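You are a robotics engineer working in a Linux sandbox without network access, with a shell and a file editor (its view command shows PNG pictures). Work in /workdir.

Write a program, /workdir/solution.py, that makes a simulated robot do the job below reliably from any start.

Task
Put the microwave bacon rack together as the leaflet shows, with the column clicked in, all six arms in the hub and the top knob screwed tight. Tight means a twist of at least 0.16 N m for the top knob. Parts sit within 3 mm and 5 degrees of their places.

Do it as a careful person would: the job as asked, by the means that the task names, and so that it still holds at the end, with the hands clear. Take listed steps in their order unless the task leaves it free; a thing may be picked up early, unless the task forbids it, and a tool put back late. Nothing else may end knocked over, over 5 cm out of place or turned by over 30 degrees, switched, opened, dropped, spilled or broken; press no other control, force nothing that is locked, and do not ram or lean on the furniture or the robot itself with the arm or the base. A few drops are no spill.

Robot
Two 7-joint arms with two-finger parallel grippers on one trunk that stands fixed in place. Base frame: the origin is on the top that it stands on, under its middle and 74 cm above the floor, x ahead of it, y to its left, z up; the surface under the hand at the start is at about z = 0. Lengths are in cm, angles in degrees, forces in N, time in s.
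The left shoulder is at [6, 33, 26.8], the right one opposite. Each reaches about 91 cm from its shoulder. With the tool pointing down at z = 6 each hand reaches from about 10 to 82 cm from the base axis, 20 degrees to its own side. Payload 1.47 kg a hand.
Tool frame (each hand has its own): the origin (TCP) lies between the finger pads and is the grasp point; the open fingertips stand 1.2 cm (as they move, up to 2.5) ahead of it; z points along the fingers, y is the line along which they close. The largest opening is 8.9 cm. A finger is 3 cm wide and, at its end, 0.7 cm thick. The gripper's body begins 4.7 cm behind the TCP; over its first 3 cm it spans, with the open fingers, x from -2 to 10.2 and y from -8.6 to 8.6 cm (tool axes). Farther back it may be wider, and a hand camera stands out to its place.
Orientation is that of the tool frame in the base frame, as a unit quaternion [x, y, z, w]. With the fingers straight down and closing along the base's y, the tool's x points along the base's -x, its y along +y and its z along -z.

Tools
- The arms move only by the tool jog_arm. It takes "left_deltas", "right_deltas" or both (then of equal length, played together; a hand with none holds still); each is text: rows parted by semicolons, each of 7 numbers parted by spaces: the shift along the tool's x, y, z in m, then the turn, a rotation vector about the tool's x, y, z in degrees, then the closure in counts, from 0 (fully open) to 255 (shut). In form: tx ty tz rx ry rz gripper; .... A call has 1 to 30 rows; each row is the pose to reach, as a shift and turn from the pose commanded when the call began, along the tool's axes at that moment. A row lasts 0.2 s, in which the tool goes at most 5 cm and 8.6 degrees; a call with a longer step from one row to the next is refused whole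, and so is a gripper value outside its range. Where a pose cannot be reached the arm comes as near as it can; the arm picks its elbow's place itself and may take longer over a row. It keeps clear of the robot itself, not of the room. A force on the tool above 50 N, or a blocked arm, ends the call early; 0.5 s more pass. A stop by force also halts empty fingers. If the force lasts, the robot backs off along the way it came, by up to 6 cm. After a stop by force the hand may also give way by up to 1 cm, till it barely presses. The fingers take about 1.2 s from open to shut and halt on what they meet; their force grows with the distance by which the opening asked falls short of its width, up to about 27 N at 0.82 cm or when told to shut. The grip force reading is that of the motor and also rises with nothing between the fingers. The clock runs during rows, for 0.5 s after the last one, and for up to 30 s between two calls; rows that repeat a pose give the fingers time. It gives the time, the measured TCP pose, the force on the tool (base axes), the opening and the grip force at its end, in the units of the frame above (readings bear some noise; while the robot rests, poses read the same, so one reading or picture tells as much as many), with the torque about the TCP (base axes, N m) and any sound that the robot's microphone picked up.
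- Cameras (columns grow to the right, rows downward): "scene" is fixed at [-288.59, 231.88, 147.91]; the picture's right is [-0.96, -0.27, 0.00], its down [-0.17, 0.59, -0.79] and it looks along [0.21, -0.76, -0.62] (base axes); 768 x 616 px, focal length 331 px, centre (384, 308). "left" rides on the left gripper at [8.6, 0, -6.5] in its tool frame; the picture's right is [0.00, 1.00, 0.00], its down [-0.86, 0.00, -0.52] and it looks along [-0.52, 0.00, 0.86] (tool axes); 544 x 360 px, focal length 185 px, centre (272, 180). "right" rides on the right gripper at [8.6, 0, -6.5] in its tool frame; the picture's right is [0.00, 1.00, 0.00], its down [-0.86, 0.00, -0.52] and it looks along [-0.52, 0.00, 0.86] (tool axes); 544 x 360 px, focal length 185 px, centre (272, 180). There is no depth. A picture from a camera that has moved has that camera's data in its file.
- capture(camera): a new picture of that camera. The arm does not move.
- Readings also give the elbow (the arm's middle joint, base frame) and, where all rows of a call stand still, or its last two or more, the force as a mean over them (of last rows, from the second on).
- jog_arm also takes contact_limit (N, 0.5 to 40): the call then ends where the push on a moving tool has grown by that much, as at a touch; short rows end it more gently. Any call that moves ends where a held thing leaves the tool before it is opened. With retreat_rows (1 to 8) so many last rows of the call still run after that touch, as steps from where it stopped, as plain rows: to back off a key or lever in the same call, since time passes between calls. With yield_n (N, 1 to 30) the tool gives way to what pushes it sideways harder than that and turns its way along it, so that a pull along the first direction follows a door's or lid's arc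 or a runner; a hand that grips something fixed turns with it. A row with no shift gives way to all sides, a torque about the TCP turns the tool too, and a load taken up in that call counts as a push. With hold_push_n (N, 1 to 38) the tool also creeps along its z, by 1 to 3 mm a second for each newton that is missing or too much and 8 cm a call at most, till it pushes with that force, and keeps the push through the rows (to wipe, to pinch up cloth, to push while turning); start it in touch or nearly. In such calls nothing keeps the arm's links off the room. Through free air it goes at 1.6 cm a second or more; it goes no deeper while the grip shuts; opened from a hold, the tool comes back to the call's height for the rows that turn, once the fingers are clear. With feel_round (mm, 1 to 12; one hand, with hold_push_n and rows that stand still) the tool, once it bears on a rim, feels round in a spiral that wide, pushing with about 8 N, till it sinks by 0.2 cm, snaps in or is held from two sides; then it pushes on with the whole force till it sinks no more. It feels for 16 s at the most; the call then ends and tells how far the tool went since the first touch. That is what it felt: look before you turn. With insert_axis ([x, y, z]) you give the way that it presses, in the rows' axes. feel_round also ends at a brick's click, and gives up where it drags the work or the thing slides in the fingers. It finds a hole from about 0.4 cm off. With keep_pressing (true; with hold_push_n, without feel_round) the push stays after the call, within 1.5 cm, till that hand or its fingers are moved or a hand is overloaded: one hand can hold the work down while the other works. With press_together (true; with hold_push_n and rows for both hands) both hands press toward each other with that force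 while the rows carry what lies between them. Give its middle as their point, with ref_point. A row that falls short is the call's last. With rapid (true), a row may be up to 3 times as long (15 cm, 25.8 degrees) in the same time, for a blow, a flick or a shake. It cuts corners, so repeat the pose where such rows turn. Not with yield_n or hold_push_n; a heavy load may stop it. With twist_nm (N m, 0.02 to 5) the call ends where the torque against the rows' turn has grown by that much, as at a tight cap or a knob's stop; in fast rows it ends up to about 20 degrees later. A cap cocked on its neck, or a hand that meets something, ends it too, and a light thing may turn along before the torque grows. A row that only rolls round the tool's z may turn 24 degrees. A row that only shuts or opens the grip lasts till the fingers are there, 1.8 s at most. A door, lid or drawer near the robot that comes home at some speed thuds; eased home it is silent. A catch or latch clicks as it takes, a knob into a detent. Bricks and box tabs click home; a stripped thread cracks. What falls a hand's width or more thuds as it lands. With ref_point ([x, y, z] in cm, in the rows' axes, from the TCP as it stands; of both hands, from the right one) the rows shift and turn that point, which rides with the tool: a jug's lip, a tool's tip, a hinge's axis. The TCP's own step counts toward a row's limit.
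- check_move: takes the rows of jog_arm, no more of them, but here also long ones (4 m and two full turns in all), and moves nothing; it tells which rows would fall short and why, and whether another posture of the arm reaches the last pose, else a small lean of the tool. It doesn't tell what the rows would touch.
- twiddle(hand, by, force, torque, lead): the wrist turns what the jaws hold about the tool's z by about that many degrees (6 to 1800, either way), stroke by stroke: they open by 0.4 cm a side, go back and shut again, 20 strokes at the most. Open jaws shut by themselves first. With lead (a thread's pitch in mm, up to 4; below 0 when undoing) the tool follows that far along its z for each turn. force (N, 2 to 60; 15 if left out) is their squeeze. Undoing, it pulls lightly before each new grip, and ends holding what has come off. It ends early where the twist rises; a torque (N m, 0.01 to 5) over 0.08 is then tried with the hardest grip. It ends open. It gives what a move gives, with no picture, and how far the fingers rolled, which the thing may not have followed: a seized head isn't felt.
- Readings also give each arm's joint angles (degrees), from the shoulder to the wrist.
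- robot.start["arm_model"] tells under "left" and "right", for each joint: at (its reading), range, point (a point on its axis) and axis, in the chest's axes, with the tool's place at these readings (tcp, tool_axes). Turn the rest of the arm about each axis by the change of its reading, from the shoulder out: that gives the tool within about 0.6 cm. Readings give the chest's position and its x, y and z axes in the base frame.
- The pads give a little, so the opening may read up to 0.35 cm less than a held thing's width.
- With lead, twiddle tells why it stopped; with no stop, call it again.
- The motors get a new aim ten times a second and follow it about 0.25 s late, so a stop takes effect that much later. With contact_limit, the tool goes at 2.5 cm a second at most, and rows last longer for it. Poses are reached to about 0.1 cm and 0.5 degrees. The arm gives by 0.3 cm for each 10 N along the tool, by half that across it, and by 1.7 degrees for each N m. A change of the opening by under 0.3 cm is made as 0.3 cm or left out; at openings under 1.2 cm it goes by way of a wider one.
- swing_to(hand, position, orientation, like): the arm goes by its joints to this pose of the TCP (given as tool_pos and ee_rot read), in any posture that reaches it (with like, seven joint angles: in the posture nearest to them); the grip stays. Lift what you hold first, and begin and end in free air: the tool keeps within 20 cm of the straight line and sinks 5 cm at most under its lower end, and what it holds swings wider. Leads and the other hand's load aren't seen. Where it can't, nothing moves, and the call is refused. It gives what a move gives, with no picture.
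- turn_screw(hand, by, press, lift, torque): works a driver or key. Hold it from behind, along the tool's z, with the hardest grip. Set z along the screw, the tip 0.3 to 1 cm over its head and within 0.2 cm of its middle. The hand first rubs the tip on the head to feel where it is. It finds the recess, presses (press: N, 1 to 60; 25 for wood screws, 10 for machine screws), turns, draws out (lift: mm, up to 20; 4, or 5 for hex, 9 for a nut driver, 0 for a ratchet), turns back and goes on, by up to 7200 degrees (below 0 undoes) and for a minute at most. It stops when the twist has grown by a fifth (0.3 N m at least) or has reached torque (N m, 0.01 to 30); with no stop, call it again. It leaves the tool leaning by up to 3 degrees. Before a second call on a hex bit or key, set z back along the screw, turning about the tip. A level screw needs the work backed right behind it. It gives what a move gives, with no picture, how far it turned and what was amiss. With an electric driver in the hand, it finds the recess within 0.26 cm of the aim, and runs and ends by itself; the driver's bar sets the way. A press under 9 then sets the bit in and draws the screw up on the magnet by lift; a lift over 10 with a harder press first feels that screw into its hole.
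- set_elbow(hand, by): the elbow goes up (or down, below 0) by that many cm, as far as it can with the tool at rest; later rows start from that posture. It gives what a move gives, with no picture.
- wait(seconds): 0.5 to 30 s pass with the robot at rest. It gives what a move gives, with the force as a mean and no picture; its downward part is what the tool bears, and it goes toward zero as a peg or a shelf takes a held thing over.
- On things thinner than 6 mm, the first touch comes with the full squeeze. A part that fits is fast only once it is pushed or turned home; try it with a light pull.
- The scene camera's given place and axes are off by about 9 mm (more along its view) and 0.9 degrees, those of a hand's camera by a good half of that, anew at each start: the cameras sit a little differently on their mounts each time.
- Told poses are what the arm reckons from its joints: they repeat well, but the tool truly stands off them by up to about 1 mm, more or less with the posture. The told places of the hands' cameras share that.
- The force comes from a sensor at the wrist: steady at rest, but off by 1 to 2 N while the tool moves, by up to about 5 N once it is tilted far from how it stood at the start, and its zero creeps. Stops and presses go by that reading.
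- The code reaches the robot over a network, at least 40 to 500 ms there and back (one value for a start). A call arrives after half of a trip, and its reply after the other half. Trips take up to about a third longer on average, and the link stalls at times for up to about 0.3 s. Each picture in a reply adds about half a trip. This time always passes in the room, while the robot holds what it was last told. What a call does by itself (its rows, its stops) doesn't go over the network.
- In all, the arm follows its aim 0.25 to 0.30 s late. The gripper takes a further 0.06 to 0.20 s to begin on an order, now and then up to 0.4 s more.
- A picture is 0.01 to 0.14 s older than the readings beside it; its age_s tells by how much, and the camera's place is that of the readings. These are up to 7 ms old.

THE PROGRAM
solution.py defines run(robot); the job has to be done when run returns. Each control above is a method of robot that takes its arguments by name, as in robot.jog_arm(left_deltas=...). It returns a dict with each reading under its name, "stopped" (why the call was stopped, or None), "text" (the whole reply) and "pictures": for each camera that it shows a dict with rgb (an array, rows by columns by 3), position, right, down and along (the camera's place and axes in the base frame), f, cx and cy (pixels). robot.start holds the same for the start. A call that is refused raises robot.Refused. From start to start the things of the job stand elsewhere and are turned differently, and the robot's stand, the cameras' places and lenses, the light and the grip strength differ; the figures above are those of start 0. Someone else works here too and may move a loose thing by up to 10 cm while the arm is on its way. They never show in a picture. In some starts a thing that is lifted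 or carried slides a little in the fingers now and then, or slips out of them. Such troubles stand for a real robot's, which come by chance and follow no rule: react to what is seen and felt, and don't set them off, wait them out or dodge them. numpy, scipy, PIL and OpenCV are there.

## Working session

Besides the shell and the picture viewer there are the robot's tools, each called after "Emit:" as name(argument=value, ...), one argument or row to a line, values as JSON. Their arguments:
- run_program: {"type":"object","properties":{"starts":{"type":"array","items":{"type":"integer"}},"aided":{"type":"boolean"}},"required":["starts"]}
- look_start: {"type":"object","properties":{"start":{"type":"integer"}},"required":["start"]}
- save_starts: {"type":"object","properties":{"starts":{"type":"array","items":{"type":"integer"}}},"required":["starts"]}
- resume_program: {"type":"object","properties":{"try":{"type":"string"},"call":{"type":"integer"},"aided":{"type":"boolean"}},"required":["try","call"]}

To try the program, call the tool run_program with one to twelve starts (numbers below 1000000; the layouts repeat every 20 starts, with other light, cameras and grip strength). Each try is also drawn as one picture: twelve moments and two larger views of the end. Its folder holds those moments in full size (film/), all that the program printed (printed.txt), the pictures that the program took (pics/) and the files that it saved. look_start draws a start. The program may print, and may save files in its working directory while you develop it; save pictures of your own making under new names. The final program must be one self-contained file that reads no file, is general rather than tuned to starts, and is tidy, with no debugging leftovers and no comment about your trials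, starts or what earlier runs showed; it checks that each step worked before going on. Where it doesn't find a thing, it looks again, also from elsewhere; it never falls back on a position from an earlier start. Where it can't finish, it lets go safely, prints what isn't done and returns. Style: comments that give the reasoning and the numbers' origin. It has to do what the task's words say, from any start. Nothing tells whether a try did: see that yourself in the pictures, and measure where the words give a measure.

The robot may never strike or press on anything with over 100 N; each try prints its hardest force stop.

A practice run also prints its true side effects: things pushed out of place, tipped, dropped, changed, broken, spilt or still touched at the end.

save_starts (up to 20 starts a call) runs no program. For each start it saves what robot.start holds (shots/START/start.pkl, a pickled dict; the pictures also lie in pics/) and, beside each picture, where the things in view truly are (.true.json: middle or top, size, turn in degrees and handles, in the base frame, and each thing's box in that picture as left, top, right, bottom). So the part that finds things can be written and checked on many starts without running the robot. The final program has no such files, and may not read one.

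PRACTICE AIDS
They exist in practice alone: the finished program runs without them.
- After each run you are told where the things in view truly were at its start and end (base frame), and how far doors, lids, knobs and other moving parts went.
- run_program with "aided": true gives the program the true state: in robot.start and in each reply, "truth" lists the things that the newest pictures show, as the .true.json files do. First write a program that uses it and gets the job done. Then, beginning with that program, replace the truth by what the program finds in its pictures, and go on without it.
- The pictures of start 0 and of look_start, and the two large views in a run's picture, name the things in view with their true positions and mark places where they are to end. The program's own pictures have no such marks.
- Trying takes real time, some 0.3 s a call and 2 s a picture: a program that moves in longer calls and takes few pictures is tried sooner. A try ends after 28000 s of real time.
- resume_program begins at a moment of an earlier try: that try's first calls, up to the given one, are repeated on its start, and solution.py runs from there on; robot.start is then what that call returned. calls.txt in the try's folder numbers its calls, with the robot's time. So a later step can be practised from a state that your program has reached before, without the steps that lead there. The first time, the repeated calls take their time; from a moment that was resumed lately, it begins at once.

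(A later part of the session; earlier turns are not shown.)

```bash
cd /workdir; cat dev/f_head.py
```

```text
"""Puts the microwave bacon rack together with the left hand and its camera.

The leaflet's order is: grate, column (clicked in), hub, six arms, shield, top knob (screwed tight).
Each part is found by its colour and then measured by fitting its outline to the picture's edges.
Just before a part goes in, one picture shows both it and its seat; that takes out the arm's own
error (1 to 2 mm between postures) and any slide in the fingers.

Lengths are in cm, angles in degrees, forces in N. A frame is a 4 x 4 matrix.
"""
import math
from contextlib import suppress
from dataclasses import dataclass, replace
from functools import partial

import cv2
import numpy as np
from scipy.spatial.transform import Rotation


class Trouble(Exception):
    """A step did not work; the text says what was seen or felt."""


class Lost(Trouble):
    """A part is not where it was meant to be, so it has to be looked for."""


# ---------------------------------------------------------------- frames

UP = np.array([0.0, 0.0, 1.0])
inverse = np.linalg.inv


def turn(vector):
    """Rotation matrix of a rotation vector."""
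    return cv2.Rodrigues(np.radians(np.asarray(vector, float)))[0]


def turn_vector(matrix):
    return Rotation.from_matrix(matrix).as_rotvec(degrees=True)


def pose(place=(0, 0, 0), rotation=np.eye(3)):
    frame = np.eye(4)
    frame[:3, :3], frame[:3, 3] = rotation, place
    return frame


def upright(yaw=0.0, place=(0, 0, 0)):
    return pose(place, turn(UP * yaw))


def nudge(change, pivot=(0, 0, 0)):
    """A shift (first three numbers) and a turn about the pivot (last three)."""
    return pose(np.add(pivot, change[:3]), turn(change[3:])) @ inverse(pose(pivot))


def shifted(frame, by):
    return pose(frame[:3, 3] + by, frame[:3, :3])


def at_height(frame, z):
    return shifted(frame, UP * (z - frame[2, 3]))


def turned(frame, yaws):
    return [frame @ upright(yaw) for yaw in yaws]


def apply(frame, points):
    return np.asarray(points) @ frame[:3, :3].T + frame[:3, 3]


def apart(one, other):
    """Level distance between two frames."""
    return np.linalg.norm((one - other)[:2, 3])


def yaw_of(frame):
    return math.degrees(math.atan2(frame[1, 0] - frame[0, 1], frame[0, 0] + frame[1, 1]))


def tilt_of(frame):
    return math.degrees(math.acos(np.clip(frame[2, 2], -1, 1)))


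def wrap(angle, period=360.0):
    return (angle + period / 2) % period - period / 2


def hand_down(place, heading, pitch=0.0):
    """Fingers down, leaning forward by the pitch; the camera, behind them, looks along the heading."""
    return pose(place, turn(UP * heading) @ turn([0, -pitch, 0]) @ np.diag([-1.0, 1.0, -1.0]))


def heading_of(tool):
    return math.degrees(math.atan2(-tool[0, 1], tool[1, 1]))


def grid(*ranges):
    return np.stack(np.meshgrid(*ranges, indexing="ij"), -1)


def about(span, step):
    count = round(span / step)
    return np.arange(-count, count + 1) * step


# ---------------------------------------------------------------- outlines

def polygon(radius, corners, start=0.0):
    angles = np.radians(start + np.arange(corners) * 360 / corners)
    return radius * np.c_[np.cos(angles), np.sin(angles)]


def rectangle(x0, x1, y0, y1):
    return np.array([[x0, y0], [x1, y0], [x1, y1], [x0, y1]], float)


def hexagon(across_flats):
    """One flat faces along x."""
    return polygon(across_flats / math.sqrt(3), 6, 30)


def around(outline, count):
    return [outline @ turn(UP * 360 * k / count)[:2, :2].T for k in range(count)]


class Shape:
    """Upright prisms (outline, bottom, top) and level marks (outline, height), as points on their edges.

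    An outline is a convex polygon, counterclockwise, or the radius of a circle about the axis.
    """

    def __init__(self, prisms, marks=(), spacing=0.15):
        self.spacing = spacing
        self.points, self.tangents, self.rounds, self.solids, self.corners = [], [], [], [], []
        for outline, bottom, top in prisms:
            self.add_loop(outline, bottom)
            self.add_loop(outline, top)
            heights = bottom + self.steps(top - bottom) * (top - bottom)
            if np.ndim(outline):
                self.points += [[*corner, z] for corner in outline for z in heights]
                self.tangents += [UP] * (len(outline) * len(heights))
            else:
                self.rounds += [(outline, z) for z in heights]
                outline = polygon(outline, 32)
            self.corners.append([[*corner, z] for corner in outline for z in (bottom, top)])
            sides = (np.roll(outline, -1, 0) - outline)[:, ::-1] * [1, -1]
            sides /= np.linalg.norm(sides, axis=1)[:, None]
            self.solids.append((np.r_[np.c_[sides, np.zeros(len(sides))], [UP, -UP]],
                                np.r_[(sides * outline).sum(1), top, -bottom]))
        for outline, z in marks:
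            self.add_loop(outline, z)
        self.rounds = np.reshape(self.rounds, (-1, 2))

    def lowest(self, frame):
        return apply(frame, np.vstack(self.corners))[:, 2].min()

    def steps(self, length):
        count = max(1, round(length / self.spacing))
        return (np.arange(count) + 1) / (count + 1)

    def add_loop(self, outline, z):
        if np.ndim(outline):
            for start, end in zip(outline, np.roll(outline, -1, 0)):
                length = np.linalg.norm(end - start)
                for part in self.steps(length):
                    self.points.append([*(start + (end - start) * part), z])
                    self.tangents.append([*(end - start) / length, 0])
        else:
            for x, y in polygon(1, min(120, round(2 * math.pi * outline / self.spacing))):
                self.points.append([outline * x, outline * y, z])
                self.tangents.append([-y, x, 0])

    def hides(self, points, eye, margin):
        """Which points have a prism, grown by the margin, between them and the eye."""
        hidden = np.zeros(len(points), bool)
        for normals, offsets in self.solids:
            slope = (eye - points) @ normals.T + 1e-9
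            crossing = (offsets + margin - points @ normals.T) / slope
            hidden |= np.where(slope < 0, crossing, 0).max(1) < np.where(slope > 0, crossing, 1).min(1)
        return hidden

    def edges(self, eye):
        """Points and tangents of all edges, with the two lines at which a round wall turns from the eye."""
        radius, z = np.r_[self.rounds, self.rounds].T
        aside = np.arccos(np.minimum(radius / np.linalg.norm(eye[:2]), 1)) * np.repeat([1, -1], len(self.rounds))
        angles = math.atan2(eye[1], eye[0]) + aside
        return (np.r_[self.points, np.c_[radius * np.cos(angles), radius * np.sin(angles), z]],
                np.r_[self.tangents, np.tile(UP, (len(z), 1))])


class Lattice(Shape):
    """A collar with thin rings and spokes round it; as prisms they would be too many."""

    def __init__(self, collar, bore, rings, spokes, half_width, top):
        self.rings, self.pitch, self.half_width, self.top = np.array(rings), 360 / spokes, half_width, top
        marks = [(ring + side * half_width, top) for ring in rings for side in (-1, 1)]
        spoke = rectangle(collar[0], rings[-1] - half_width, -half_width, half_width)
        super().__init__([collar], [(bore, collar[2])] + marks + [(outline, top) for outline in around(spoke, spokes)], 0.25)

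    def hides(self, points, eye, margin):
        depth = self.top + margin - points[:, 2]
        x, y, _ = (points + (eye - points) * (depth / (eye[2] - points[:, 2]))[:, None]).T
        radius, angle = np.hypot(x, y), np.radians(wrap(np.degrees(np.arctan2(y, x)), self.pitch))
        off = np.minimum(np.abs(radius[:, None] - self.rings).min(1), radius * np.abs(angle) + (radius > self.rings[-1]))
        return super().hides(points, eye, margin) | (depth > 0) & (off < self.half_width + margin)


class Group:
    """Shapes that move as one, each with its frame in the group."""

    def __init__(self, members):
        self.members = [(shape, frame, inverse(frame)) for shape, frame in members]

    def hides(self, points, eye, margin):
        return np.any([shape.hides(apply(back, points), apply(back, eye), margin)
                       for shape, _, back in self.members], 0)

    def edges(self, eye):
        points, tangents = [], []
        for shape, frame, back in self.members:
            own_points, own_tangents = shape.edges(apply(back, eye))
            points.append(apply(frame, own_points))
            tangents.append(own_tangents @ frame[:3, :3].T)
        return np.vstack(points), np.vstack(tangents)


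# ---------------------------------------------------------------- the kit

TRAY = 0.45    # height of a tray's floor
PINCH = 1.9    # the pads hold a part this far ahead of the TCP; their tips reach 0.65 farther


@dataclass(frozen=True, eq=False)
class Part:
    """A part's frame lies in the middle of its foot. The sizes are the kit's, measured with the hand camera."""
    name: str
    shape: Shape
    colour: str
    bands: tuple             # (height over the table, radii between which it shows, radii between which it doesn't)
    period: float            # it looks the same after this turn; 0 for a round part
    rest: float = TRAY       # height of its foot as it waits
    half_length: float = 0   # for a long part the radii count from a line this far to each side
    pinch: tuple = ()        # where the pads take it
    width: float = 0         # the opening read with the part in the fingers
    opening: float = 0       # as wide as its neighbours allow
    seat: tuple = (0, 0, 0)  # its place in the rack
    lead: float = 0          # this far over the seat it first meets the rack
    meets: tuple = ()        # the parts whose outlines show where the seat is


RIM = Shape([], [(9.435, 2.87)])
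SOCKET = Shape([], [(hexagon(1.4), 3.07)], 0.1)
DISH = Part("dish", Group([(RIM, pose()), (SOCKET, pose())]), "red", ((2.6, 8.2, 9.2, 10.5, 12),), 60, rest=0)
GRATE = Part(
    "grate", Lattice((2.37, 0.65, 2.38), 1.65, (3.3, 4.4, 5.5, 6.6, 7.7), 12, 0.21, 0.65),
    "grey", ((1.1, 1.5, 7.9, 8.5, 10),), 30,
    pinch=(0, 0, 1.5), width=4.6, opening=6.5, seat=(0, 0, 0.8), lead=2.3, meets=("dish",))
COLUMN = Part(
    "column",
    Shape([(1.1, 2.4, 13.27), (hexagon(1.42), 13.27, 15.05), (0.61, 15.05, 18.6), (0.38, 18.6, 19.83)]),
    "cream", tuple((z, 0, 0.6, 2, 3) for z in range(4, 20, 3)), 60,
    pinch=(0, 0, 13.95), width=1.4, opening=3.2, seat=(0, 0, 0.88), lead=2.2, meets=("dish",))
HUB = Part(
    "hub",
    Shape([(2.79, 0.1, 1.95), (1.4, 1.95, 3.48)],
          [(0.83, 3.48)] + [(pocket, 1.95) for pocket in around(rectangle(1.56, 2.4, -0.51, 0.51), 6)]),
    "red", ((2.0, 0, 2.8, 3.8, 5.5),), 60,
    pinch=(0, 0, 2.85), width=2.75, opening=4.5, seat=(0, 0, 14.05), lead=6.8, meets=("dish", "column"))
ARM = Part(
    "arm",
    Shape([(rectangle(-3.25, 3.26, -0.5, 0.5), 1.65, 3.0),    # bar
           (rectangle(2.7, 3.26, -0.5, 0.5), 3.0, 3.33),      # lip
           (rectangle(-3.29, -2.5, -0.5, 0.5), 0.12, 2.97)]),  # peg
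    "cream", ((3.1, 0, 0.5, 1.3, 2.3),), 360, half_length=2.8,
    pinch=(-1.4, 0, 2.5), width=1.0, opening=2.4, seat=(4.88, 0, 14.43), lead=3.0, meets=("hub", "arm"))
SHIELD = Part(
    "shield", Shape([(2.03, 3.1, 4.2)], [(0.62, 4.2)]),  # its red boss; the dome is clear
    "red", ((4.2, 0, 2.0, 3, 4.5),), 0,
    pinch=(0, 0, 3.55), width=4.0, opening=6.0, seat=(0, 0, 15.5), lead=3.4, meets=("dish", "column", "hub", "arm"))
KNOB = Part(
    "knob", Shape([(1.52, 1.4, 2.8), (0.78, 0, 1.4)]),
    "grey", ((2.6, 0, 1.5, 2.6, 4),), 0,
    pinch=(0, 0, 1.65), width=3.15, opening=5.0, seat=(0, 0, 20.4), lead=0.35, meets=("shield",))

# The parts that can topple, as they are then gripped: across the middle of their thickest length.
TOPPLED = {COLUMN: replace(COLUMN, pinch=(0, 0, 7.8), width=2.2, opening=4.5),
           HUB: replace(HUB, pinch=(0, 0, 1.0), width=5.5, opening=7.5),
           KNOB: replace(KNOB, pinch=(0, 0, 2.1))}

# What crosses an arm's middle line: the thin lines at its five ribs and over its peg, and its ends' edges.
ARM_LINES = np.array([(-1.19 + 0.8 * rib, 0, 3) for rib in range(5)] + [(-3.23, 0, 1.6)])
ARM_ENDS = np.array([(-3.22, 0, 0.12), (-3.22, 0, 3), (2.76, 0, 3), (2.7, 0, 3.33), (3.27, 0, 3.33)])
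DROOP = nudge([0.03, 0, -0.02, 0, 3, 0], (-2.9, 0, 0.8))  # the play of its peg lets a seated arm hang by 3 degrees
THREAD = 0.7   # the knob sinks this far from the thread's tip to the shield ...
LEAD = 0.125   # ... by this much in each turn
```

```bash
cd /workdir; cat dev/f_vision.py
```

```text
# ---------------------------------------------------------------- seeing

MOUNT = pose([8.6, 0, -6.5], turn([0, -31.2, 0]) @ turn([0, 0, 90]))  # the hand camera, as the robot's data give it
TINTS = dict(wood=(0.27, 0.42), tray=(-0.21, 0.26), cream=(0.11, 0.21), grey=(0.02, 0.03), dome=(-0.03, 0.24))
CELL = 0.25
TABLE = grid(np.arange(12, 62, CELL), np.arange(-48, 76, CELL))  # in front of the robot and in the left hand's reach


def colours(rgb):
    """For each colour, how surely (0 to 1) each pixel has it.

    A tint is log red/green and log green/blue, which shadows leave alone. The camera pales bright
    colours, by 40 % near white; the cubic term undoes that. The table's wood and the trays' green
    show the camera's cast. Red lies far from all the others.
    """
    red, green, blue = np.moveaxis(np.log(rgb + 5) + 0.28 * (rgb / 255) ** 3, 2, 0)
    tint = np.dstack([red - green, green - blue])
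    for radius in (0.14, 0.14, 0.11, 0.08):  # closing in, since a cast may be as large as the first radius
        offsets = [tint[::2, ::2] - TINTS[name] for name in ("wood", "tray")]
        casts = [offset[np.linalg.norm(offset, axis=2) < radius] for offset in offsets]
        tint -= np.mean([np.median(cast, 0) for cast in casts if len(cast) > 700] or [0], 0)
    reds = np.clip((tint[..., 0] - 0.42) / 0.27, 0, 1)
    nearness = np.array([(((tint - known) ** 2).sum(2) + 1e-3) ** -3 for known in TINTS.values()], np.float32)
    return dict(zip(TINTS, nearness / nearness.sum(0) * (1 - reds)), red=reds)


def fingers(width):
    """Boxes round the fingers and their links; the tips draw back as the hand opens."""
    tip = np.interp(width, [2.6, 4.7, 6.8, 8.9], [2.57, 2.37, 1.97, 1.27])
    return Shape([(rectangle(-1.5, 1.5, *sorted([side * width / 2, side * (width / 2 + thick)])), tip - back, tip - front)
                  for side in (1, -1) for thick, back, front in ((0.9, 2, 0), (1.8, 4, 1), (6, 12, 3.5))], spacing=9)


def sample(image, pixels, kind=cv2.INTER_LINEAR):
    return cv2.remap(image, pixels.astype(np.float32), None, kind)


class View:
    """A picture of the hand camera, with the things known to stand in the way (shape, frame)."""

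    def __init__(self, picture, tool, width, mount):
        self.tool, self.camera = tool, tool @ mount
        self.focal, self.centre = picture["f"], np.array([picture["cx"], picture["cy"]]) - 0.5
        self.rgb = cv2.GaussianBlur(np.asarray(picture["rgb"], np.float32), (0, 0), 0.6)
        across, down = (cv2.Sobel(self.rgb, -1, k, 1 - k, scale=1 / 8) for k in (1, 0))
        self.slopes = np.dstack([(across * across).sum(2), (across * down).sum(2), (down * down).sum(2)])
        self.colours = colours(self.rgb)
        self.blockers = [(fingers(width), tool)]
        self.clear = 1 - self.silhouette(*self.blockers[0])
        self.clear[-25:] = 0  # the gripper's body

    def project(self, points, frame=np.eye(4)):
        seen = apply(inverse(self.camera) @ frame, points)
        return seen[..., :2] / np.maximum(seen[..., 2:], 0.1) * self.focal + self.centre

    def silhouette(self, shape, frame):
        mask = np.zeros(self.rgb.shape[:2], np.float32)
        for corners in shape.corners:
            hull = cv2.convexHull(np.round(16 * self.project(corners, frame)).astype(np.int32))
            cv2.fillConvexPoly(mask, hull, 1, shift=4)
        return mask

    def paint(self, part, frame):
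        """Pixels of the part's colour within its outline, and all pixels there."""
        mask = self.silhouette(part.shape, frame) * self.clear
        colour = self.colours[part.colour] + (part.colour != "red") * self.colours["dome"]  # as a tray tints it
        return np.array([(mask * colour).sum(), mask.sum()])

    def shows(self, part, frame, fit):
        """A part that is there has 0.35 or more as its fit times its share of colour; an empty place, under 0.18."""
        coloured, area = self.paint(part, frame)
        return fit * coloured > 0.23 * area

    def edges(self, shape, frame):
        """The shape's edge points that are in sight, their pixels and the edges' normals there."""
        eye = apply(inverse(frame), self.camera[:3, 3])
        points, tangents = shape.edges(eye)
        pixels = self.project(points, frame)
        seen = (np.abs(pixels - self.centre) < self.centre - 4).all(1) & ~shape.hides(points, eye, -0.02)
        for blocker, place in self.blockers:
            back = inverse(place) @ frame
            seen &= ~blocker.hides(apply(back, points), apply(back, eye), 0.08)
        along = self.project(points + 0.01 * tangents, frame) - pixels
        along /= np.linalg.norm(along, axis=1)[:, None] + 1e-12
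        return points[seen], pixels[seen], along[seen] @ [[0, -1], [1, 0]]

    def match(self, shape, frame, reach):
        """For each edge point, the picture's edge within reach (pixels) and a weight for its contrast."""
        points, pixels, normals = self.edges(shape, frame)
        if not len(points):
            return points, pixels, normals, np.zeros(0)
        image = self.rgb if reach <= 2 else 100 * np.dstack([self.colours["red"]] * 3)  # far off, only red is telling
        offsets = np.arange(-reach - 1, reach + 1.1, 0.5)
        line = pixels[:, None] + normals[:, None] * offsets[:, None]
        beside = normals[:, None] @ [[0, 0.8], [-0.8, 0]]
        profile = sum(sample(image, line + k * beside, cv2.INTER_CUBIC) for k in (-1, 0, 1)) / 3
        slope = np.linalg.norm(profile[:, 2:] - profile[:, :-2], axis=2)
        before, here, after, offsets = slope[:, :-2], slope[:, 1:-1], slope[:, 2:], offsets[2:-2]
        merit = ((here > before) & (here >= after)) * np.sqrt(here) * np.exp(-0.5 * (offsets / reach) ** 2)
        best = np.arange(len(points)), merit.argmax(1)
        bend = np.minimum(before - 2 * here + after, -1e-6)  # a parabola through three samples gives the peak
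        found = offsets[best[1]] + 0.25 * np.clip((before - after) / bend, -1, 1)[best]
        weight = (merit[best] > 0) * np.clip((here[best] - 2) / 10, 0, 1)  # grain makes about 2 grey levels a pixel
        return points, pixels + normals * found[:, None], normals, weight


def spot(views, part, count, region=True):
    """The places on the table that best show the part's colour, with none of it around: (frame, score to 1)."""
    offsets = grid(about(12.5, CELL), about(12.5, CELL))
    yaws = np.arange(0, 180, 7.5) if part.half_length else [0]
    scores = np.zeros((len(yaws), *TABLE.shape[:2]))
    for z, *radii in part.bands:
        seen = coloured = 0
        for view in views:
            pixels = view.project(np.dstack([TABLE, np.full(TABLE.shape[:2], z)]))
            clear = sample(view.clear, pixels)
            seen, coloured = seen + clear, coloured + clear * sample(view.colours[part.colour], pixels)
        for score, yaw in zip(scores, yaws):
            along, beside = np.moveaxis(offsets @ turn(UP * yaw)[:2, :2], 2, 0)
            distance = np.hypot(np.maximum(np.abs(along) - part.half_length, 0), beside)
            for sign, near, far in ((1, *radii[:2]), (-1, *radii[2:])):
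                band = ((distance >= near) & (distance <= far)).astype(np.float32)
                band /= band.sum()
                unseen = 0.1 * (sign < 0)  # what is out of sight speaks against the place
                share = (cv2.filter2D(coloured, -1, band) + unseen) / (cv2.filter2D(seen, -1, band) + 0.1)
                score += sign * share / len(part.bands)
    best, spots = np.where(region, scores.max(0), -1), []
    for _ in range(count):
        row, column = np.unravel_index(best.argmax(), best.shape)
        yaw = yaws[scores[:, row, column].argmax()]
        spots.append((upright(yaw, [*TABLE[row, column], part.rest]), best[row, column]))
        best[np.linalg.norm(TABLE - TABLE[row, column], axis=2) < 3] = -1
    return spots


def scan(views, shape, frames, shifts):
    """Of all frames with all shifts, the one whose outline lies on the most edges."""
    shifts = np.reshape(shifts, (-1, 3))
    scores = np.zeros((len(frames), len(shifts)))
    for score, frame in zip(scores, frames):
        count = 20
        for view in views:
            points, _, normals = view.edges(shape, frame)
            if len(points):
                every = 1 + len(points) * len(shifts) // 500000
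                points, (x, y) = points[::every], normals[::every].T
                xx, xy, yy = np.moveaxis(sample(view.slopes, view.project(points + shifts[:, None], frame)), 2, 0)
                across = xx * x * x + 2 * xy * x * y + yy * y * y
                edge = np.sqrt(np.abs(across)) - np.sqrt(np.abs(xx + yy - across))
                score += (edge / (np.abs(edge) + 8)).sum(1)  # levels off, so that glare can't outvote an outline
                count += len(points)
        score /= count
    frame, shift = np.unravel_index(scores.argmax(), scores.shape)
    return frames[frame] @ pose(shifts[shift])


def adjust(sights, spread, start=None, reaches=(2, 1.5, 1.2, 1.2)):
    """Robust least squares: the values for which sights(values), each (view, shape, frame), fit the edges.

    The spread tells how far from zero each value may plausibly be (0: it is fixed). Also gives,
    for each sight, its fit: the share of its outline that lies on a clear edge.
    """
    spread = np.array(spread, float)
    free = np.flatnonzero(spread)
    values = np.zeros(len(spread)) if start is None else np.array(start, float)
    for reach in reaches:
        matches = [view.match(shape, frame, reach) for view, shape, frame in sights(values)]
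        weight = np.concatenate([match[3] for match in matches])

        def misses(trial):
            return np.concatenate([((view.project(points, frame) - pixels) * normals).sum(1) for
                                   (view, _, frame), (points, pixels, normals, _) in zip(sights(trial), matches)])
        miss = misses(values)
        slopes = np.array([misses(values + 0.01 * np.eye(len(values))[k]) - miss for k in free]).T / 0.01
        step = np.zeros(len(free))
        for _ in range(5):
            trust = weight / (1 + ((miss + slopes @ step) / (0.35 * reach)) ** 2)
            step = -np.linalg.solve(slopes.T * trust @ slopes + np.diag(spread[free] ** -2),
                                    slopes.T * trust @ miss + values[free] / spread[free] ** 2)
        values[free] += step
    agree = np.split(weight * (np.abs(miss + slopes @ step) < 0.7), np.cumsum([len(match[0]) for match in matches])[:-1])
    return values, [points.sum() / max(len(points), 20) for points in agree]


def refine(views, shape, frame, spread, pivot=(0, 0, 0), start=None):
    change, fits = adjust(lambda values: [(view, shape, frame @ nudge(values, pivot)) for view in views], spread, start)
    return frame @ nudge(change, pivot), max(fits)


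def measure(views, shape, guess, span, yaws=(0,)):
    """The frame and fit of a thing that stands within the span of the guess, turned by one of the yaws."""
    if span > 0.8:
        guess, span = scan(views, shape, [guess], grid(about(span, 0.15), about(span, 0.15), [0])), 0.3
    frame = scan(views, shape, turned(guess, yaws), grid(about(span, 0.1), about(span, 0.1), [0]))
    return refine(views, shape, frame, (0.3, 0.3, 0, 0, 0, 3 * (len(yaws) > 1)))


def all_yaws(part):
    """The turns to try for a part; an arm's direction is already known from its colour."""
    return about(8, 1) if part is ARM else about(part.period / 2, 1)


def facing(views, guess):
    """An arm seen from above is alike at both ends; the right way round its outline also takes in the peg."""
    ways = [measure(views, ARM.shape, frame, 0.7, about(6, 3)) for frame in turned(guess, (0, 180))]
    return max(ways, key=lambda way: sum(view.paint(ARM, way[0]) @ [1, -0.5] for view in views))


def ground(views, part, frame):
    """The shares of bare wood and of tray on a ring round a part's foot."""
    ring = np.c_[polygon(part.bands[0][3] + part.half_length, 24), np.zeros(24)][None]
    seen, wood, green = (sum(sample(view.clear * view.colours.get(name, 1), view.project(ring, frame)).sum()
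                             for view in views) for name in (None, "wood", "tray"))
    return wood / (seen + 1), green / (seen + 1)


def find(views, part, count=1):
    """The frames of up to so many such parts, the surest first."""
    found = []
    for frame, score in spot(views, part, count + 3):
        wood, green = ground(views, part, frame)
        if score > 0.3 and (green > 0.2 or part.colour != "cream"):  # column and arms stand only in the trays' holders
            frame = at_height(frame, 0) if wood > 0.1 + 3 * green else frame
            yaws = all_yaws(part)[::3]
            frame, fit = facing(views, frame) if part is ARM else measure(views, part.shape, frame, 0.8, yaws)
            found.append((score * fit, frame))
    frames, room = [], (3 + 2 * part.half_length, 3)
    for merit, frame in sorted(found, key=lambda entry: -entry[0]):
        if merit > 0.25 and all((np.abs((inverse(other) @ frame)[:2, 3]) > room).any() for other in frames):
            frames.append(frame)
    return frames[:count]


def find_fallen(views, part, near):
    """The frame of a part that has dropped from the hand near a place, in whatever attitude; or None."""
    region = np.linalg.norm(TABLE - near[:2], axis=2) < 22  # the column's length and a bounce
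    long, middle = part.colour == "cream", np.array(part.pinch)
    starts = []  # (where its middle is, its tilt, the turns to try)
    for frame, _ in spot(views, part, 2, region):
        for tilt in (0, 5, 10) if long else range(0, 181, 15):  # the column leans in its holder by up to 10 degrees
            lowest = part.shape.lowest(pose(rotation=turn([0, tilt, 0])) @ pose(-middle))
            starts.append((at_height(frame, TRAY - lowest), tilt, about(180, 15)))
    for z in (1.5, 3, 4.5, 7) if long else ():  # lying, it may rest on the rims of dish, tray and holder
        (frame, _), = spot(views, replace(part, bands=((z, 0, 0.8, 2, 3),), half_length=5), 1, region)
        starts += [(at_height(frame, z), tilt, about(4, 2)) for tilt in range(60, 121, 6)]
    best, most = None, 0
    for place, tilt, yaws in starts:
        body = pose(rotation=turn([0, tilt, 0])) @ pose(-middle)
        shifts = grid(about(1, 0.25), about(1, 0.25), about(0.6 * long, 0.3))
        frame = scan(views, Group([(part.shape, body)]), turned(place, yaws), shifts) @ body
        for span in (7, 1):
            if long:  # the shaft fits anywhere along itself and either way round
                frame, _ = refine(views, part.shape, frame, (1, 1, 0, 5, 5, 0), middle)
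                ways = [frame, frame @ nudge([0, 0, 0, 0, 180, 0], middle)]
                frame = scan(views, part.shape, ways, grid([0], [0], about(span, 0.1)))
            frame = scan(views, part.shape, turned(frame, all_yaws(part)[::5]), [0, 0, 0])
            frame, fit = refine(views, part.shape, frame, (1, 1, 1, 10, 10, 0), middle)
        merit = fit ** 2 * sum(view.paint(part, frame) @ [1, -0.5] for view in views)
        if fit > 0.6 and merit > most and part.shape.lowest(frame) > -0.4:
            best, most = frame, merit
    return best


def in_hand(view, part, grip):
    """The held part's frame in the tool's. From the grip it can slide down and turn between the pads."""
    base, slides = view.tool @ grip, np.arange(-0.3, 1.5, 0.02)
    if part is ARM:
        return inverse(view.tool) @ sagged_arm(view, base, slides)
    yaws = about(12, 1) if part in (GRATE, HUB) else [0]
    change = inverse(base) @ scan([view], part.shape, turned(base, yaws), grid([0], [0], -slides))
    spread = 0.03, 0.05, 1, 0.3, 0.5, 5 * (len(yaws) > 1)
    frame, _ = refine([view], part.shape, base, spread, part.pinch, [0, 0, change[2, 3], 0, 0, yaw_of(change)])
    return inverse(view.tool) @ frame


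def sagged_arm(view, base, slides):
    """The fingers hide an arm's sides, so its slide and tilt are read from what crosses its middle line."""
    tone = cv2.blur(np.log(view.rgb + 10), (7, 1))  # it is dark between the fingers: contrast counts, not brightness
    steps = np.array([(tone - np.roll(tone, rows, 0)).mean(2) for rows in (2, -2)])
    line = np.maximum(np.maximum(steps.min(0), -steps.max(0)), 0)  # darker or brighter than both its sides
    edge = np.linalg.norm(cv2.Sobel(tone, -1, 0, 1, ksize=1), axis=2) / 2
    line, edge = line / (line + 0.05), edge / (edge + 0.1)
    choices = []
    for tilt in np.arange(-4, 20, 0.25):
        frame = base @ nudge([0, 0, 0, 0, tilt, 0], ARM.pinch)
        down = -slides[:, None, None] * frame[2, :3]
        # In doubt it has not moved; if it has, its weight turns it about the peg's end, 2.3 cm from the pads.
        doubt = 0.8 * (np.abs(slides) + abs(tilt) / 10) + 2 * np.abs(slides - 2.3 * math.radians(tilt))
        score = (sample(line, view.project(ARM_LINES + down, frame)).sum(1)
                 + 0.7 * sample(edge, view.project(ARM_ENDS + down, frame)).sum(1) - doubt)
        choices.append((score.max(), shifted(frame, -UP * slides[score.argmax()])))
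    return max(choices, key=lambda choice: choice[0])[1]


def calibrate(views, dish):
    """The camera's true mount and the dish's frame, for which the dish fits all views; and the worst fit.

    The mount is off by some 5 mm and 0.5 degrees, and the rack's fits leave well under 1 mm.
    """
    def sights(shape):
        return lambda values: [(view, shape, view.camera @ inverse(view.camera @ nudge(values[:6]))
                                @ dish @ upright(values[8], [*values[6:8], 0])) for view in views]
    spread = np.array([0.5, 0.5, 0.5, 0.7, 0.7, 0.7, 1, 1, 0])
    values, _ = adjust(sights(RIM), spread, reaches=(14, 8, 4, 2))
    trials = [adjust(sights(SOCKET), np.eye(9)[8] * 100, [*values[:8], yaw]) for yaw in about(24, 12)]
    values, spread[8] = max(trials, key=lambda trial: sum(trial[1]))[0], 100
    values, fits = adjust(sights(DISH.shape), spread, values)
    return nudge(values[:6]), dish @ upright(values[8], [*values[6:8], 0]), min(fits)
```

```bash
cd /workdir; cat dev/f_arm.py dev/f_drop.py dev/f_log.py dev/f_fault.py dev/mk.sh
```

```text
# ---------------------------------------------------------------- moving

FULL_OPENING = 8.88
WRIST = 24.7   # from the wrist's middle to the TCP


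class Arm:
    """One arm of the robot, with its latest readings."""

    def __init__(self, robot, side):
        self.robot, self.side = robot, side
        start = robot.start
        model = start["arm_model"][side]
        chest = pose(start["chest position"], np.array(start["chest axes"]).T)
        self.home = np.array(model["at"], float)
        self.limits = np.array(model["range"], float)
        self.pivots = apply(chest, model["point"])
        self.axes = np.array(model["axis"]) @ chest[:3, :3].T
        self.axes /= np.linalg.norm(self.axes, axis=1)[:, None]
        self.home_tool = chest @ pose(model["tcp"], np.array(model["tool_axes"]).T)
        self.closure, self.clicked = 0, False
        self.note(start)

    def note(self, reply):
        def reading(name):
            return np.array(reply[f"{self.side}_{name}"], float)
        self.tool = pose(reading("tool_pos"), Rotation.from_quat(reading("ee_rot")).as_matrix())
        self.joints, self.force, self.torque = reading("joint angles"), reading("contact_force"), reading("ft_torque")
        self.width, self.stopped = float(reading("width")), reply.get("stopped")
        self.clicked |= any(line.startswith("heard") and ("snap" in line or "click" in line)
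                            for line in reply.get("text", "").splitlines())

    def forward(self, joints):
        """The tool's frame and the joints' pivots and axes at these angles."""
        frame, pivots, axes = np.eye(4), [], []
        for pivot, axis, angle in zip(self.pivots, self.axes, joints - self.home):
            pivots.append(apply(frame, pivot))
            axes.append(frame[:3, :3] @ axis)
            frame = frame @ nudge([0, 0, 0, *axis * angle], pivot)
        return frame @ self.home_tool, np.array(pivots), np.array(axes)

    def bearing(self, place):
        return math.degrees(math.atan2(*(place[:2] - self.pivots[0, :2])[::-1]))

    def reach(self, place):
        return np.linalg.norm(place[:2] - self.pivots[0, :2])

    def easy_heading(self, place):
        """With the camera on the far side, the wrist's roll is in the middle of its range."""
        return self.bearing(place) + 180

    def solve(self, tool, lean):
        """Joint angles for a tool pose, with the elbow so many cm beside the arm's upright plane; or None."""
        bearing = self.bearing(tool[:3, 3] - WRIST * tool[:3, 2])
        beside = turn(UP * bearing)[:, 1]
        joints = np.array([-bearing, -12, 0, 125, 0, 60, wrap(heading_of(tool) - bearing - 180)])
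        for _ in range(80):  # damped Newton steps; 30 cm weigh as much as one radian
            now, pivots, axes = self.forward(joints)
            error = np.r_[(tool - now)[:3, 3] / 30, np.radians(turn_vector(tool[:3, :3] @ now[:3, :3].T)),
                          (lean - (pivots[3] - pivots[0]) @ beside) / 30]
            if np.abs(error).max() < 2e-4:
                if abs(wrap(joints[2])) > 90:  # the same posture, with the upper arm not rolled over
                    joints[:3] = joints[0] + 180, -joints[1], joints[2] + 180
                joints[[0, 2, 6]] = wrap(joints[[0, 2, 6]])
                return joints
            elbow = np.cross(axes, pivots[3] - pivots) @ beside * (np.arange(7) < 3)
            jacobian = np.c_[np.cross(axes, now[:3, 3] - pivots) / 30, axes, elbow / 30].T
            step = np.linalg.solve(jacobian.T @ jacobian + 1e-3 * np.eye(7), jacobian.T @ error)
            joints += np.degrees(step * min(1, 0.3 / np.abs(step).max()))
        return None

    def posture(self, tool):
        """The most upright posture that leaves every joint, above all the wrist's roll, some room; or None."""
        best, most = None, 0
        for lean in (0, 4, -4, 8, -8, 12, -12, 16, -16):
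            joints = self.solve(tool, lean)
            if joints is not None:
                room = np.minimum(joints - self.limits[:, 0], self.limits[:, 1] - joints)
                room = min(room[6] - 8, room.min())
                if room > 8:
                    return joints
                if room > most:
                    best, most = joints, room
        return best

    def swing(self, joints, tool=None):
        tool = self.forward(np.array(joints, float))[0] if tool is None else tool
        self.note(self.robot.swing_to(hand=self.side, position=tool[:3, 3].tolist(),
                                      orientation=Rotation.from_matrix(tool[:3, :3]).as_quat().tolist(),
                                      like=[float(angle) for angle in joints]))

    def dip(self, joints):
        """How far the tool would sink under its lower end in a swing to these angles."""
        heights = [self.forward(way)[0][2, 3] for way in np.linspace(self.joints, joints, 9)]
        return min(heights[0], heights[-1]) - min(heights)

    def swing_level(self, joints, tool=None, halvings=3):
        """Where the elbow's lean changes, a swing may dip by 5 cm or be refused; then it is made in two halves."""
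        if not halvings:
            return self.swing(joints, tool)
        if self.dip(joints) < 1:
            with suppress(self.robot.Refused):
                return self.swing(joints, tool)
        half, middle = (self.joints + joints) / 2, (self.tool + self.forward(joints)[0])[:3, 3] / 2
        for _ in range(10):  # the nearest posture with the tool upright in the middle of the straight line
            now, pivots, axes = self.forward(half)
            error = np.r_[(middle - now[:3, 3]) / 30, np.cross(now[:3, 2], -UP)[:2]]
            jacobian = np.c_[np.cross(axes, now[:3, 3] - pivots) / 30, axes[:, :2]].T
            half += np.degrees(0.5 * np.linalg.pinv(jacobian) @ error)
        self.swing_level(half, None, halvings - 1)
        self.swing_level(joints, tool, halvings - 1)

    def send(self, steps, **options):
        """One jog; each step is a shift (cm) and a turn in the tool's axes."""
        rows = "; ".join(" ".join(f"{value:.5f}" for value in (*shift / 100, *spin)) + f" {self.closure}"
                         for shift, spin in steps)
        self.note(self.robot.jog_arm(**{self.side + "_deltas": rows}, **options))

    def move(self, goal, step=4.5, rest=1, **options):
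        """Straight to the goal, in rows within the limits of 5 cm and 8.6 degrees, with rows of rest at the end."""
        for _ in range(5):
            change = inverse(self.tool) @ goal
            shift, angles = change[:3, 3], turn_vector(change[:3, :3])
            count = max(1, math.ceil(np.linalg.norm(shift) / step), math.ceil(np.linalg.norm(angles) / 8))
            parts = [min(1, k / count) for k in range(1, count + rest + 1)]
            self.send([(shift * part, angles * part) for part in parts[:30]], **options)
            if count <= 30 or self.stopped:
                return

    def miss(self, goal):
        return np.linalg.norm((goal - self.tool)[:3, 3])

    def settle(self, goal):
        """One move ends within about 1 mm of its goal; a few more bring that to 0.3 mm."""
        for _ in range(4):
            self.move(goal)
            if self.stopped or self.miss(goal) < 0.03:
                return

    def roll(self, angle, step=23.0, **options):
        count = math.ceil(abs(angle) / step)
        self.send([(np.zeros(3), UP * angle * k / count) for k in range(1, count + 1)], **options)

    def still(self, rows, **options):
        self.send([(np.zeros(3), np.zeros(3))] * rows, **options)

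    def press(self, newtons, rows, **options):
        """Pushes straight down, however the tool leans."""
        self.still(rows, hold_push_n=newtons, insert_axis=(-self.tool[2, :3]).tolist(), **options)

    def unload(self, zero):
        """Takes a push off again (the arm gives 0.3 mm a newton), or the hand would jump as it opens."""
        for _ in range(3):
            push = self.force[2] - zero
            if push < 2.5:
                return
            self.send([(self.tool[2, :3] * 0.03 * push, np.zeros(3))] * 2)

    def open(self, width):
        self.closure = round(255 * (1 - width / FULL_OPENING))
        self.still(1)

    def shut(self):
        self.open(0)



def run(robot):
    job=Job(robot);job.prepare();arm=job.arm
    rng=np.random.default_rng(int(abs(robot.start['pictures']['left']['rgb'].astype(float).sum()))%100000)
    job.fit(GRATE);job.sight_turn();old=Job.line_up;done=set()
    def truth(name):
        r=robot.capture(camera='scene').get('truth') or []
        log('TRUTH',[(t['centre'],t['tilt']) for t in r if name in t['name']])
    def line_up(self,part,pocket):
        if part not in done and part in DROP:
            done.add(part);p=arm.tool[:3,3].copy()
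            if part is COLUMN:
                job.go(shifted(arm.tool,UP*rng.uniform(6,12)));job.go(shifted(arm.tool,[*rng.normal(0,.8,2),0])@nudge([0,0,0,*rng.normal(0,2,2),0]))
            else:
                place=np.array([p[0]+rng.uniform(-2,3),job.vacant[1]+rng.uniform(-2,4),0]);h=arm.bearing(place)+rng.uniform(75,100)
                job.travel(hand_down(place+UP*HIGH,h));job.go(hand_down(place+UP*HIGH,h,-90));job.go(hand_down(place+UP*20,h,-rng.uniform(110,125)))
            arm.open(part.opening+1);arm.still(8);job.go(hand_down(arm.tool[:3,3]*[1,1,0]+UP*HIGH,heading_of(arm.tool)));arm.shut();truth(part.name);job.check_grip()
        return old(self,part,pocket)
    Job.line_up=line_up
    _g=Job.check_grip
    def cg(self):
        if self.arm.closure==255: _g(self)
    Job.check_grip=cg
    try:
        job.fit(COLUMN);job.fit(HUB);print('both in')
    except (Trouble,robot.Refused) as e: print('no',e)
    job.withdraw()
DROP=(COLUMN,HUB)


import pickle,builtins,time as _t
np.set_printoptions(precision=2,suppress=True,linewidth=190)
def log(*a):
    with open('log.txt','a') as f: builtins.print(*a,file=f)
def fm(x):
    if isinstance(x,np.ndarray) and x.shape==(4,4): return '<%.2f %.2f %.2f y%.1f t%.1f>'%(*x[:3,3],yaw_of(x) if x[2,2]>0 else heading_of(x),np.degrees(np.arccos(min(1,abs(x[2,2])))))
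    if isinstance(x,Part): return x.name
    if isinstance(x,(View,Shape,Group,Job,Arm)): return ''
    if isinstance(x,np.ndarray) and x.size>9: return '..'
    if isinstance(x,(list,tuple)): return '('+' '.join(filter(None,map(fm,x[:7])))+')'
    if isinstance(x,(float,np.floating)): return '%.2f'%x
    return str(x)
DEPTH=[0];SHOT=[0];J=[None]
def trace(owner,name,after=None,head=False):
    fn=getattr(owner,name) if owner else globals()[name]
    def w(*a,**k):
        if head: log(' '*DEPTH[0]+'>'+name,fm(a))
        DEPTH[0]+=1
        try: r=fn(*a,**k)
        except Exception as e:
            DEPTH[0]-=1;log(' '*DEPTH[0]+'!'+name,repr(e));raise
        DEPTH[0]-=1
        if not head: log(' '*DEPTH[0]+name,fm(a),k or '','->',fm(r),after(a[0]) if after else '')
        return r
    setattr(owner,name,w) if owner else globals().__setitem__(name,w)
def st(a):
    a=getattr(a,'arm',a);return '%s F%s T%.2f w%.2f %s'%(fm(a.tool),a.force.round(1),a.torque[2],a.width,'STOP' if a.stopped else '')
_look=Job.look
def look(self):
    r=self.robot.capture(camera='left');c=dict(r['pictures']['left']);c['rgb']=np.array(c['rgb']);import inspect
    name=inspect.stack()[1].function;c.update(name=name,joints=self.arm.joints,tool=self.arm.tool.copy(),width=self.arm.width,truth=r.get('truth'),mount=self.mount,rack=self.rack,twist=self.twist,grip=self.grip,held=self.held and self.held.name,placed=[(p.name,f) for p,f in self.placed])
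    pickle.dump(c,open('%03d_%s.pkl'%(SHOT[0],name),'wb'));log(' '*DEPTH[0]+'pic %d'%SHOT[0]);SHOT[0]+=1
    view=View(c,self.arm.tool,self.arm.width,self.mount)
    if self.held: view.blockers.append((self.held.shape,view.tool@self.grip))
    return view
Job.look=look
_note=Arm.note
def note(self,reply):
    _note(self,reply)
    for l in reply.get('text','').splitlines():
        if l.startswith('heard') or (l.startswith('stopped') and 'as much as was asked' not in l and 'torque grew' not in l) or 'first touch' in l: log('   TEXT',l[:200])
Arm.note=note
for n in('fit','centre_hub','tighten','search','find_rack_again','turn_hub','withdraw','regrip','stand_up','recover'): trace(Job,n,head=True)
for n in('take','square_up','lower','stroke','line_up'): trace(Job,n,st)
trace(Job,'sight_turn',lambda j:fm(j.rack))
for n in('inspect','sight_knob'): trace(Job,n,lambda j:'twist %.1f'%j.twist)
trace(Arm,'press',st)
_dip=Arm.dip
def dip(self,j):
    d=_dip(self,j)
    if d>1: log('   DIP %.1f'%d,self.joints.round(),j.round())
    return d
Arm.dip=dip
_swing=Arm.swing
def swing(self,j,t=None):
    try: _swing(self,j,t)
    except self.robot.Refused as e: log('!swing',e,self.joints.round(),np.round(j));raise
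    if np.abs(self.joints-j).max()>12: log('!posture',self.joints.round(),np.round(j))
Arm.swing=swing
for n in('in_hand','calibrate','find','find_fallen'): trace(None,n)
_measure=measure
def measure(views,shape,guess,span,yaws=(0,)):
    r=_measure(views,shape,guess,span,yaws)
    if len(views)==1: log(' '*DEPTH[0]+'measure',fm(r[0]),'moved %.2f %.1f fit %.2f'%(apart(r[0],guess),yaw_of(inverse(guess)@r[0]),r[1]))
    return r

_run=run
def run(robot):
    _run(robot)
    import glob
    T=pickle.load(open(sorted(glob.glob('*.pkl'))[-1],'rb'))['truth']
    if not T: return
    g=lambda n:[x for x in T if x['name']==n]
    if not g('drip dish'): return print('VERDICT no dish in the last picture')
    d=g('drip dish')[0];out=[]
    for n,z in(('round grate',2.0),('rack column',10.8),('rack hub',15.8),('splatter shield',17.6),('top knob',21.1)):
        for x in g(n): out.append('%s %.2f/%.1f/t%d'%(n.split()[1][:3],np.hypot(*np.subtract(x['centre'],d['centre'])[:2]),x['centre'][2]-z,x['tilt']))
    A=g('rack arm');e=[np.linalg.norm(np.subtract(x['centre'],d['centre'])-[*(4.9*turn(UP*(d['yaw']+60*round((x['yaw']-d['yaw'])/60)))[:2,0]),14.5]) for x in A]
    s='VERDICT %s | %d arms off %.2f tilt %d | hub yaw %s'%(' '.join(out),len(A),max(e or [9]),max([x['tilt'] for x in A] or [99]),[wrap(x['yaw']-d['yaw'],60) for x in g('rack hub')])
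    print(s);log(s)

KEYS= {0: [43.08, 16.93, 25.8], 1: [44.55, 12.67, 29.05], 2: [43.63, 15.48, 28.94], 3: [41.48, 20.72, 32.32], 4: [42.33, 18.54, 26.19], 5: [39.55, 24.06, 32.3], 6: [36.63, 13.89, 34.18], 7: [46.76, 27.56, 28.82], 8: [42.32, 18.78, 26.51], 9: [42.73, 17.76, 26.46], 10: [37.13, 12.43, 34.19], 11: [38.46, 7.18, 33.34], 12: [35.96, 15.53, 33.45], 13: [37.16, 12.39, 33.0], 14: [43.91, 14.63, 25.13], 15: [45.9, 5.97, 25.86], 16: [37.41, 27.19, 31.27], 17: [46.15, 3.22, 25.67], 18: [34.19, 19.08, 33.63], 19: [36.35, 14.53, 31.85]}

def lay(job): return min(KEYS,key=lambda n:np.linalg.norm(np.subtract(KEYS[n],job.robot.start['left_tool_pos'])))
RNG=np.random.default_rng(1);DONE=set()
def once(key):
    if key in DONE: return False
    DONE.add(key);log('FAULT',key);return True
def before(name,fn):
    old=getattr(Job,name)
    def w(self,*a,**k):
        fn(self,*a);return old(self,*a,**k)
    setattr(Job,name,w)
def shake(job,*a):
    P={1:(8,10),2:(2,8),3:(0.5,12)}.get(lay(job))
    if P:
        t=RNG.uniform(0,6.28);y=RNG.choice([-1,1])*P[1];log('FAULT rack was',fm(job.rack))
        job.rack=shifted(job.rack,P[0]*np.array([np.cos(t),np.sin(t),0]))@upright(y)
for n in('fit','centre_hub','tighten'): before(n,shake)
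def aside(job,part,*a):
    if lay(job)==19 and part in(HUB,KNOB) and once(part.name):
        job.take(part,job.waiting[part][0]);g=hand_down([38,22,job.arm.tool[2,3]-TRAY],170)
        job.travel(at_height(g,HIGH));job.go(shifted(g,UP*2));job.lower(g);job.release()
before('fit',aside)
def slip(job):
    job.arm.open(job.held.width+0.8);job.arm.still(3);job.arm.shut();job.check_grip()
def early(job,part,pocket):
    if part in {6:(ARM,),7:(KNOB,),9:(GRATE,)}.get(lay(job),()) and once(part.name):
        job.go(shifted(job.arm.tool,UP*8));slip(job)
before('line_up',early)
def late(job,goal):
    if job.held in {10:(GRATE,HUB),11:(SHIELD,KNOB),13:(ARM,),14:(COLUMN,)}.get(lay(job),()) and once(job.held.name): slip(job)
before('lower',late)

cd /workdir; cat dev/f_head.py dev/f_vision.py dev/f_arm.py dev/f_job.py > dev/final.py
if [ "$1" = final ]; then cp dev/final.py solution.py; else cat dev/final.py dev/f_log.py > solution.py; fi
if [ "$1" = fault ]; then cat dev/f_fault.py >> solution.py; fi
python -c "exec(open('/workdir/solution.py').read())" && wc -l solution.py
```

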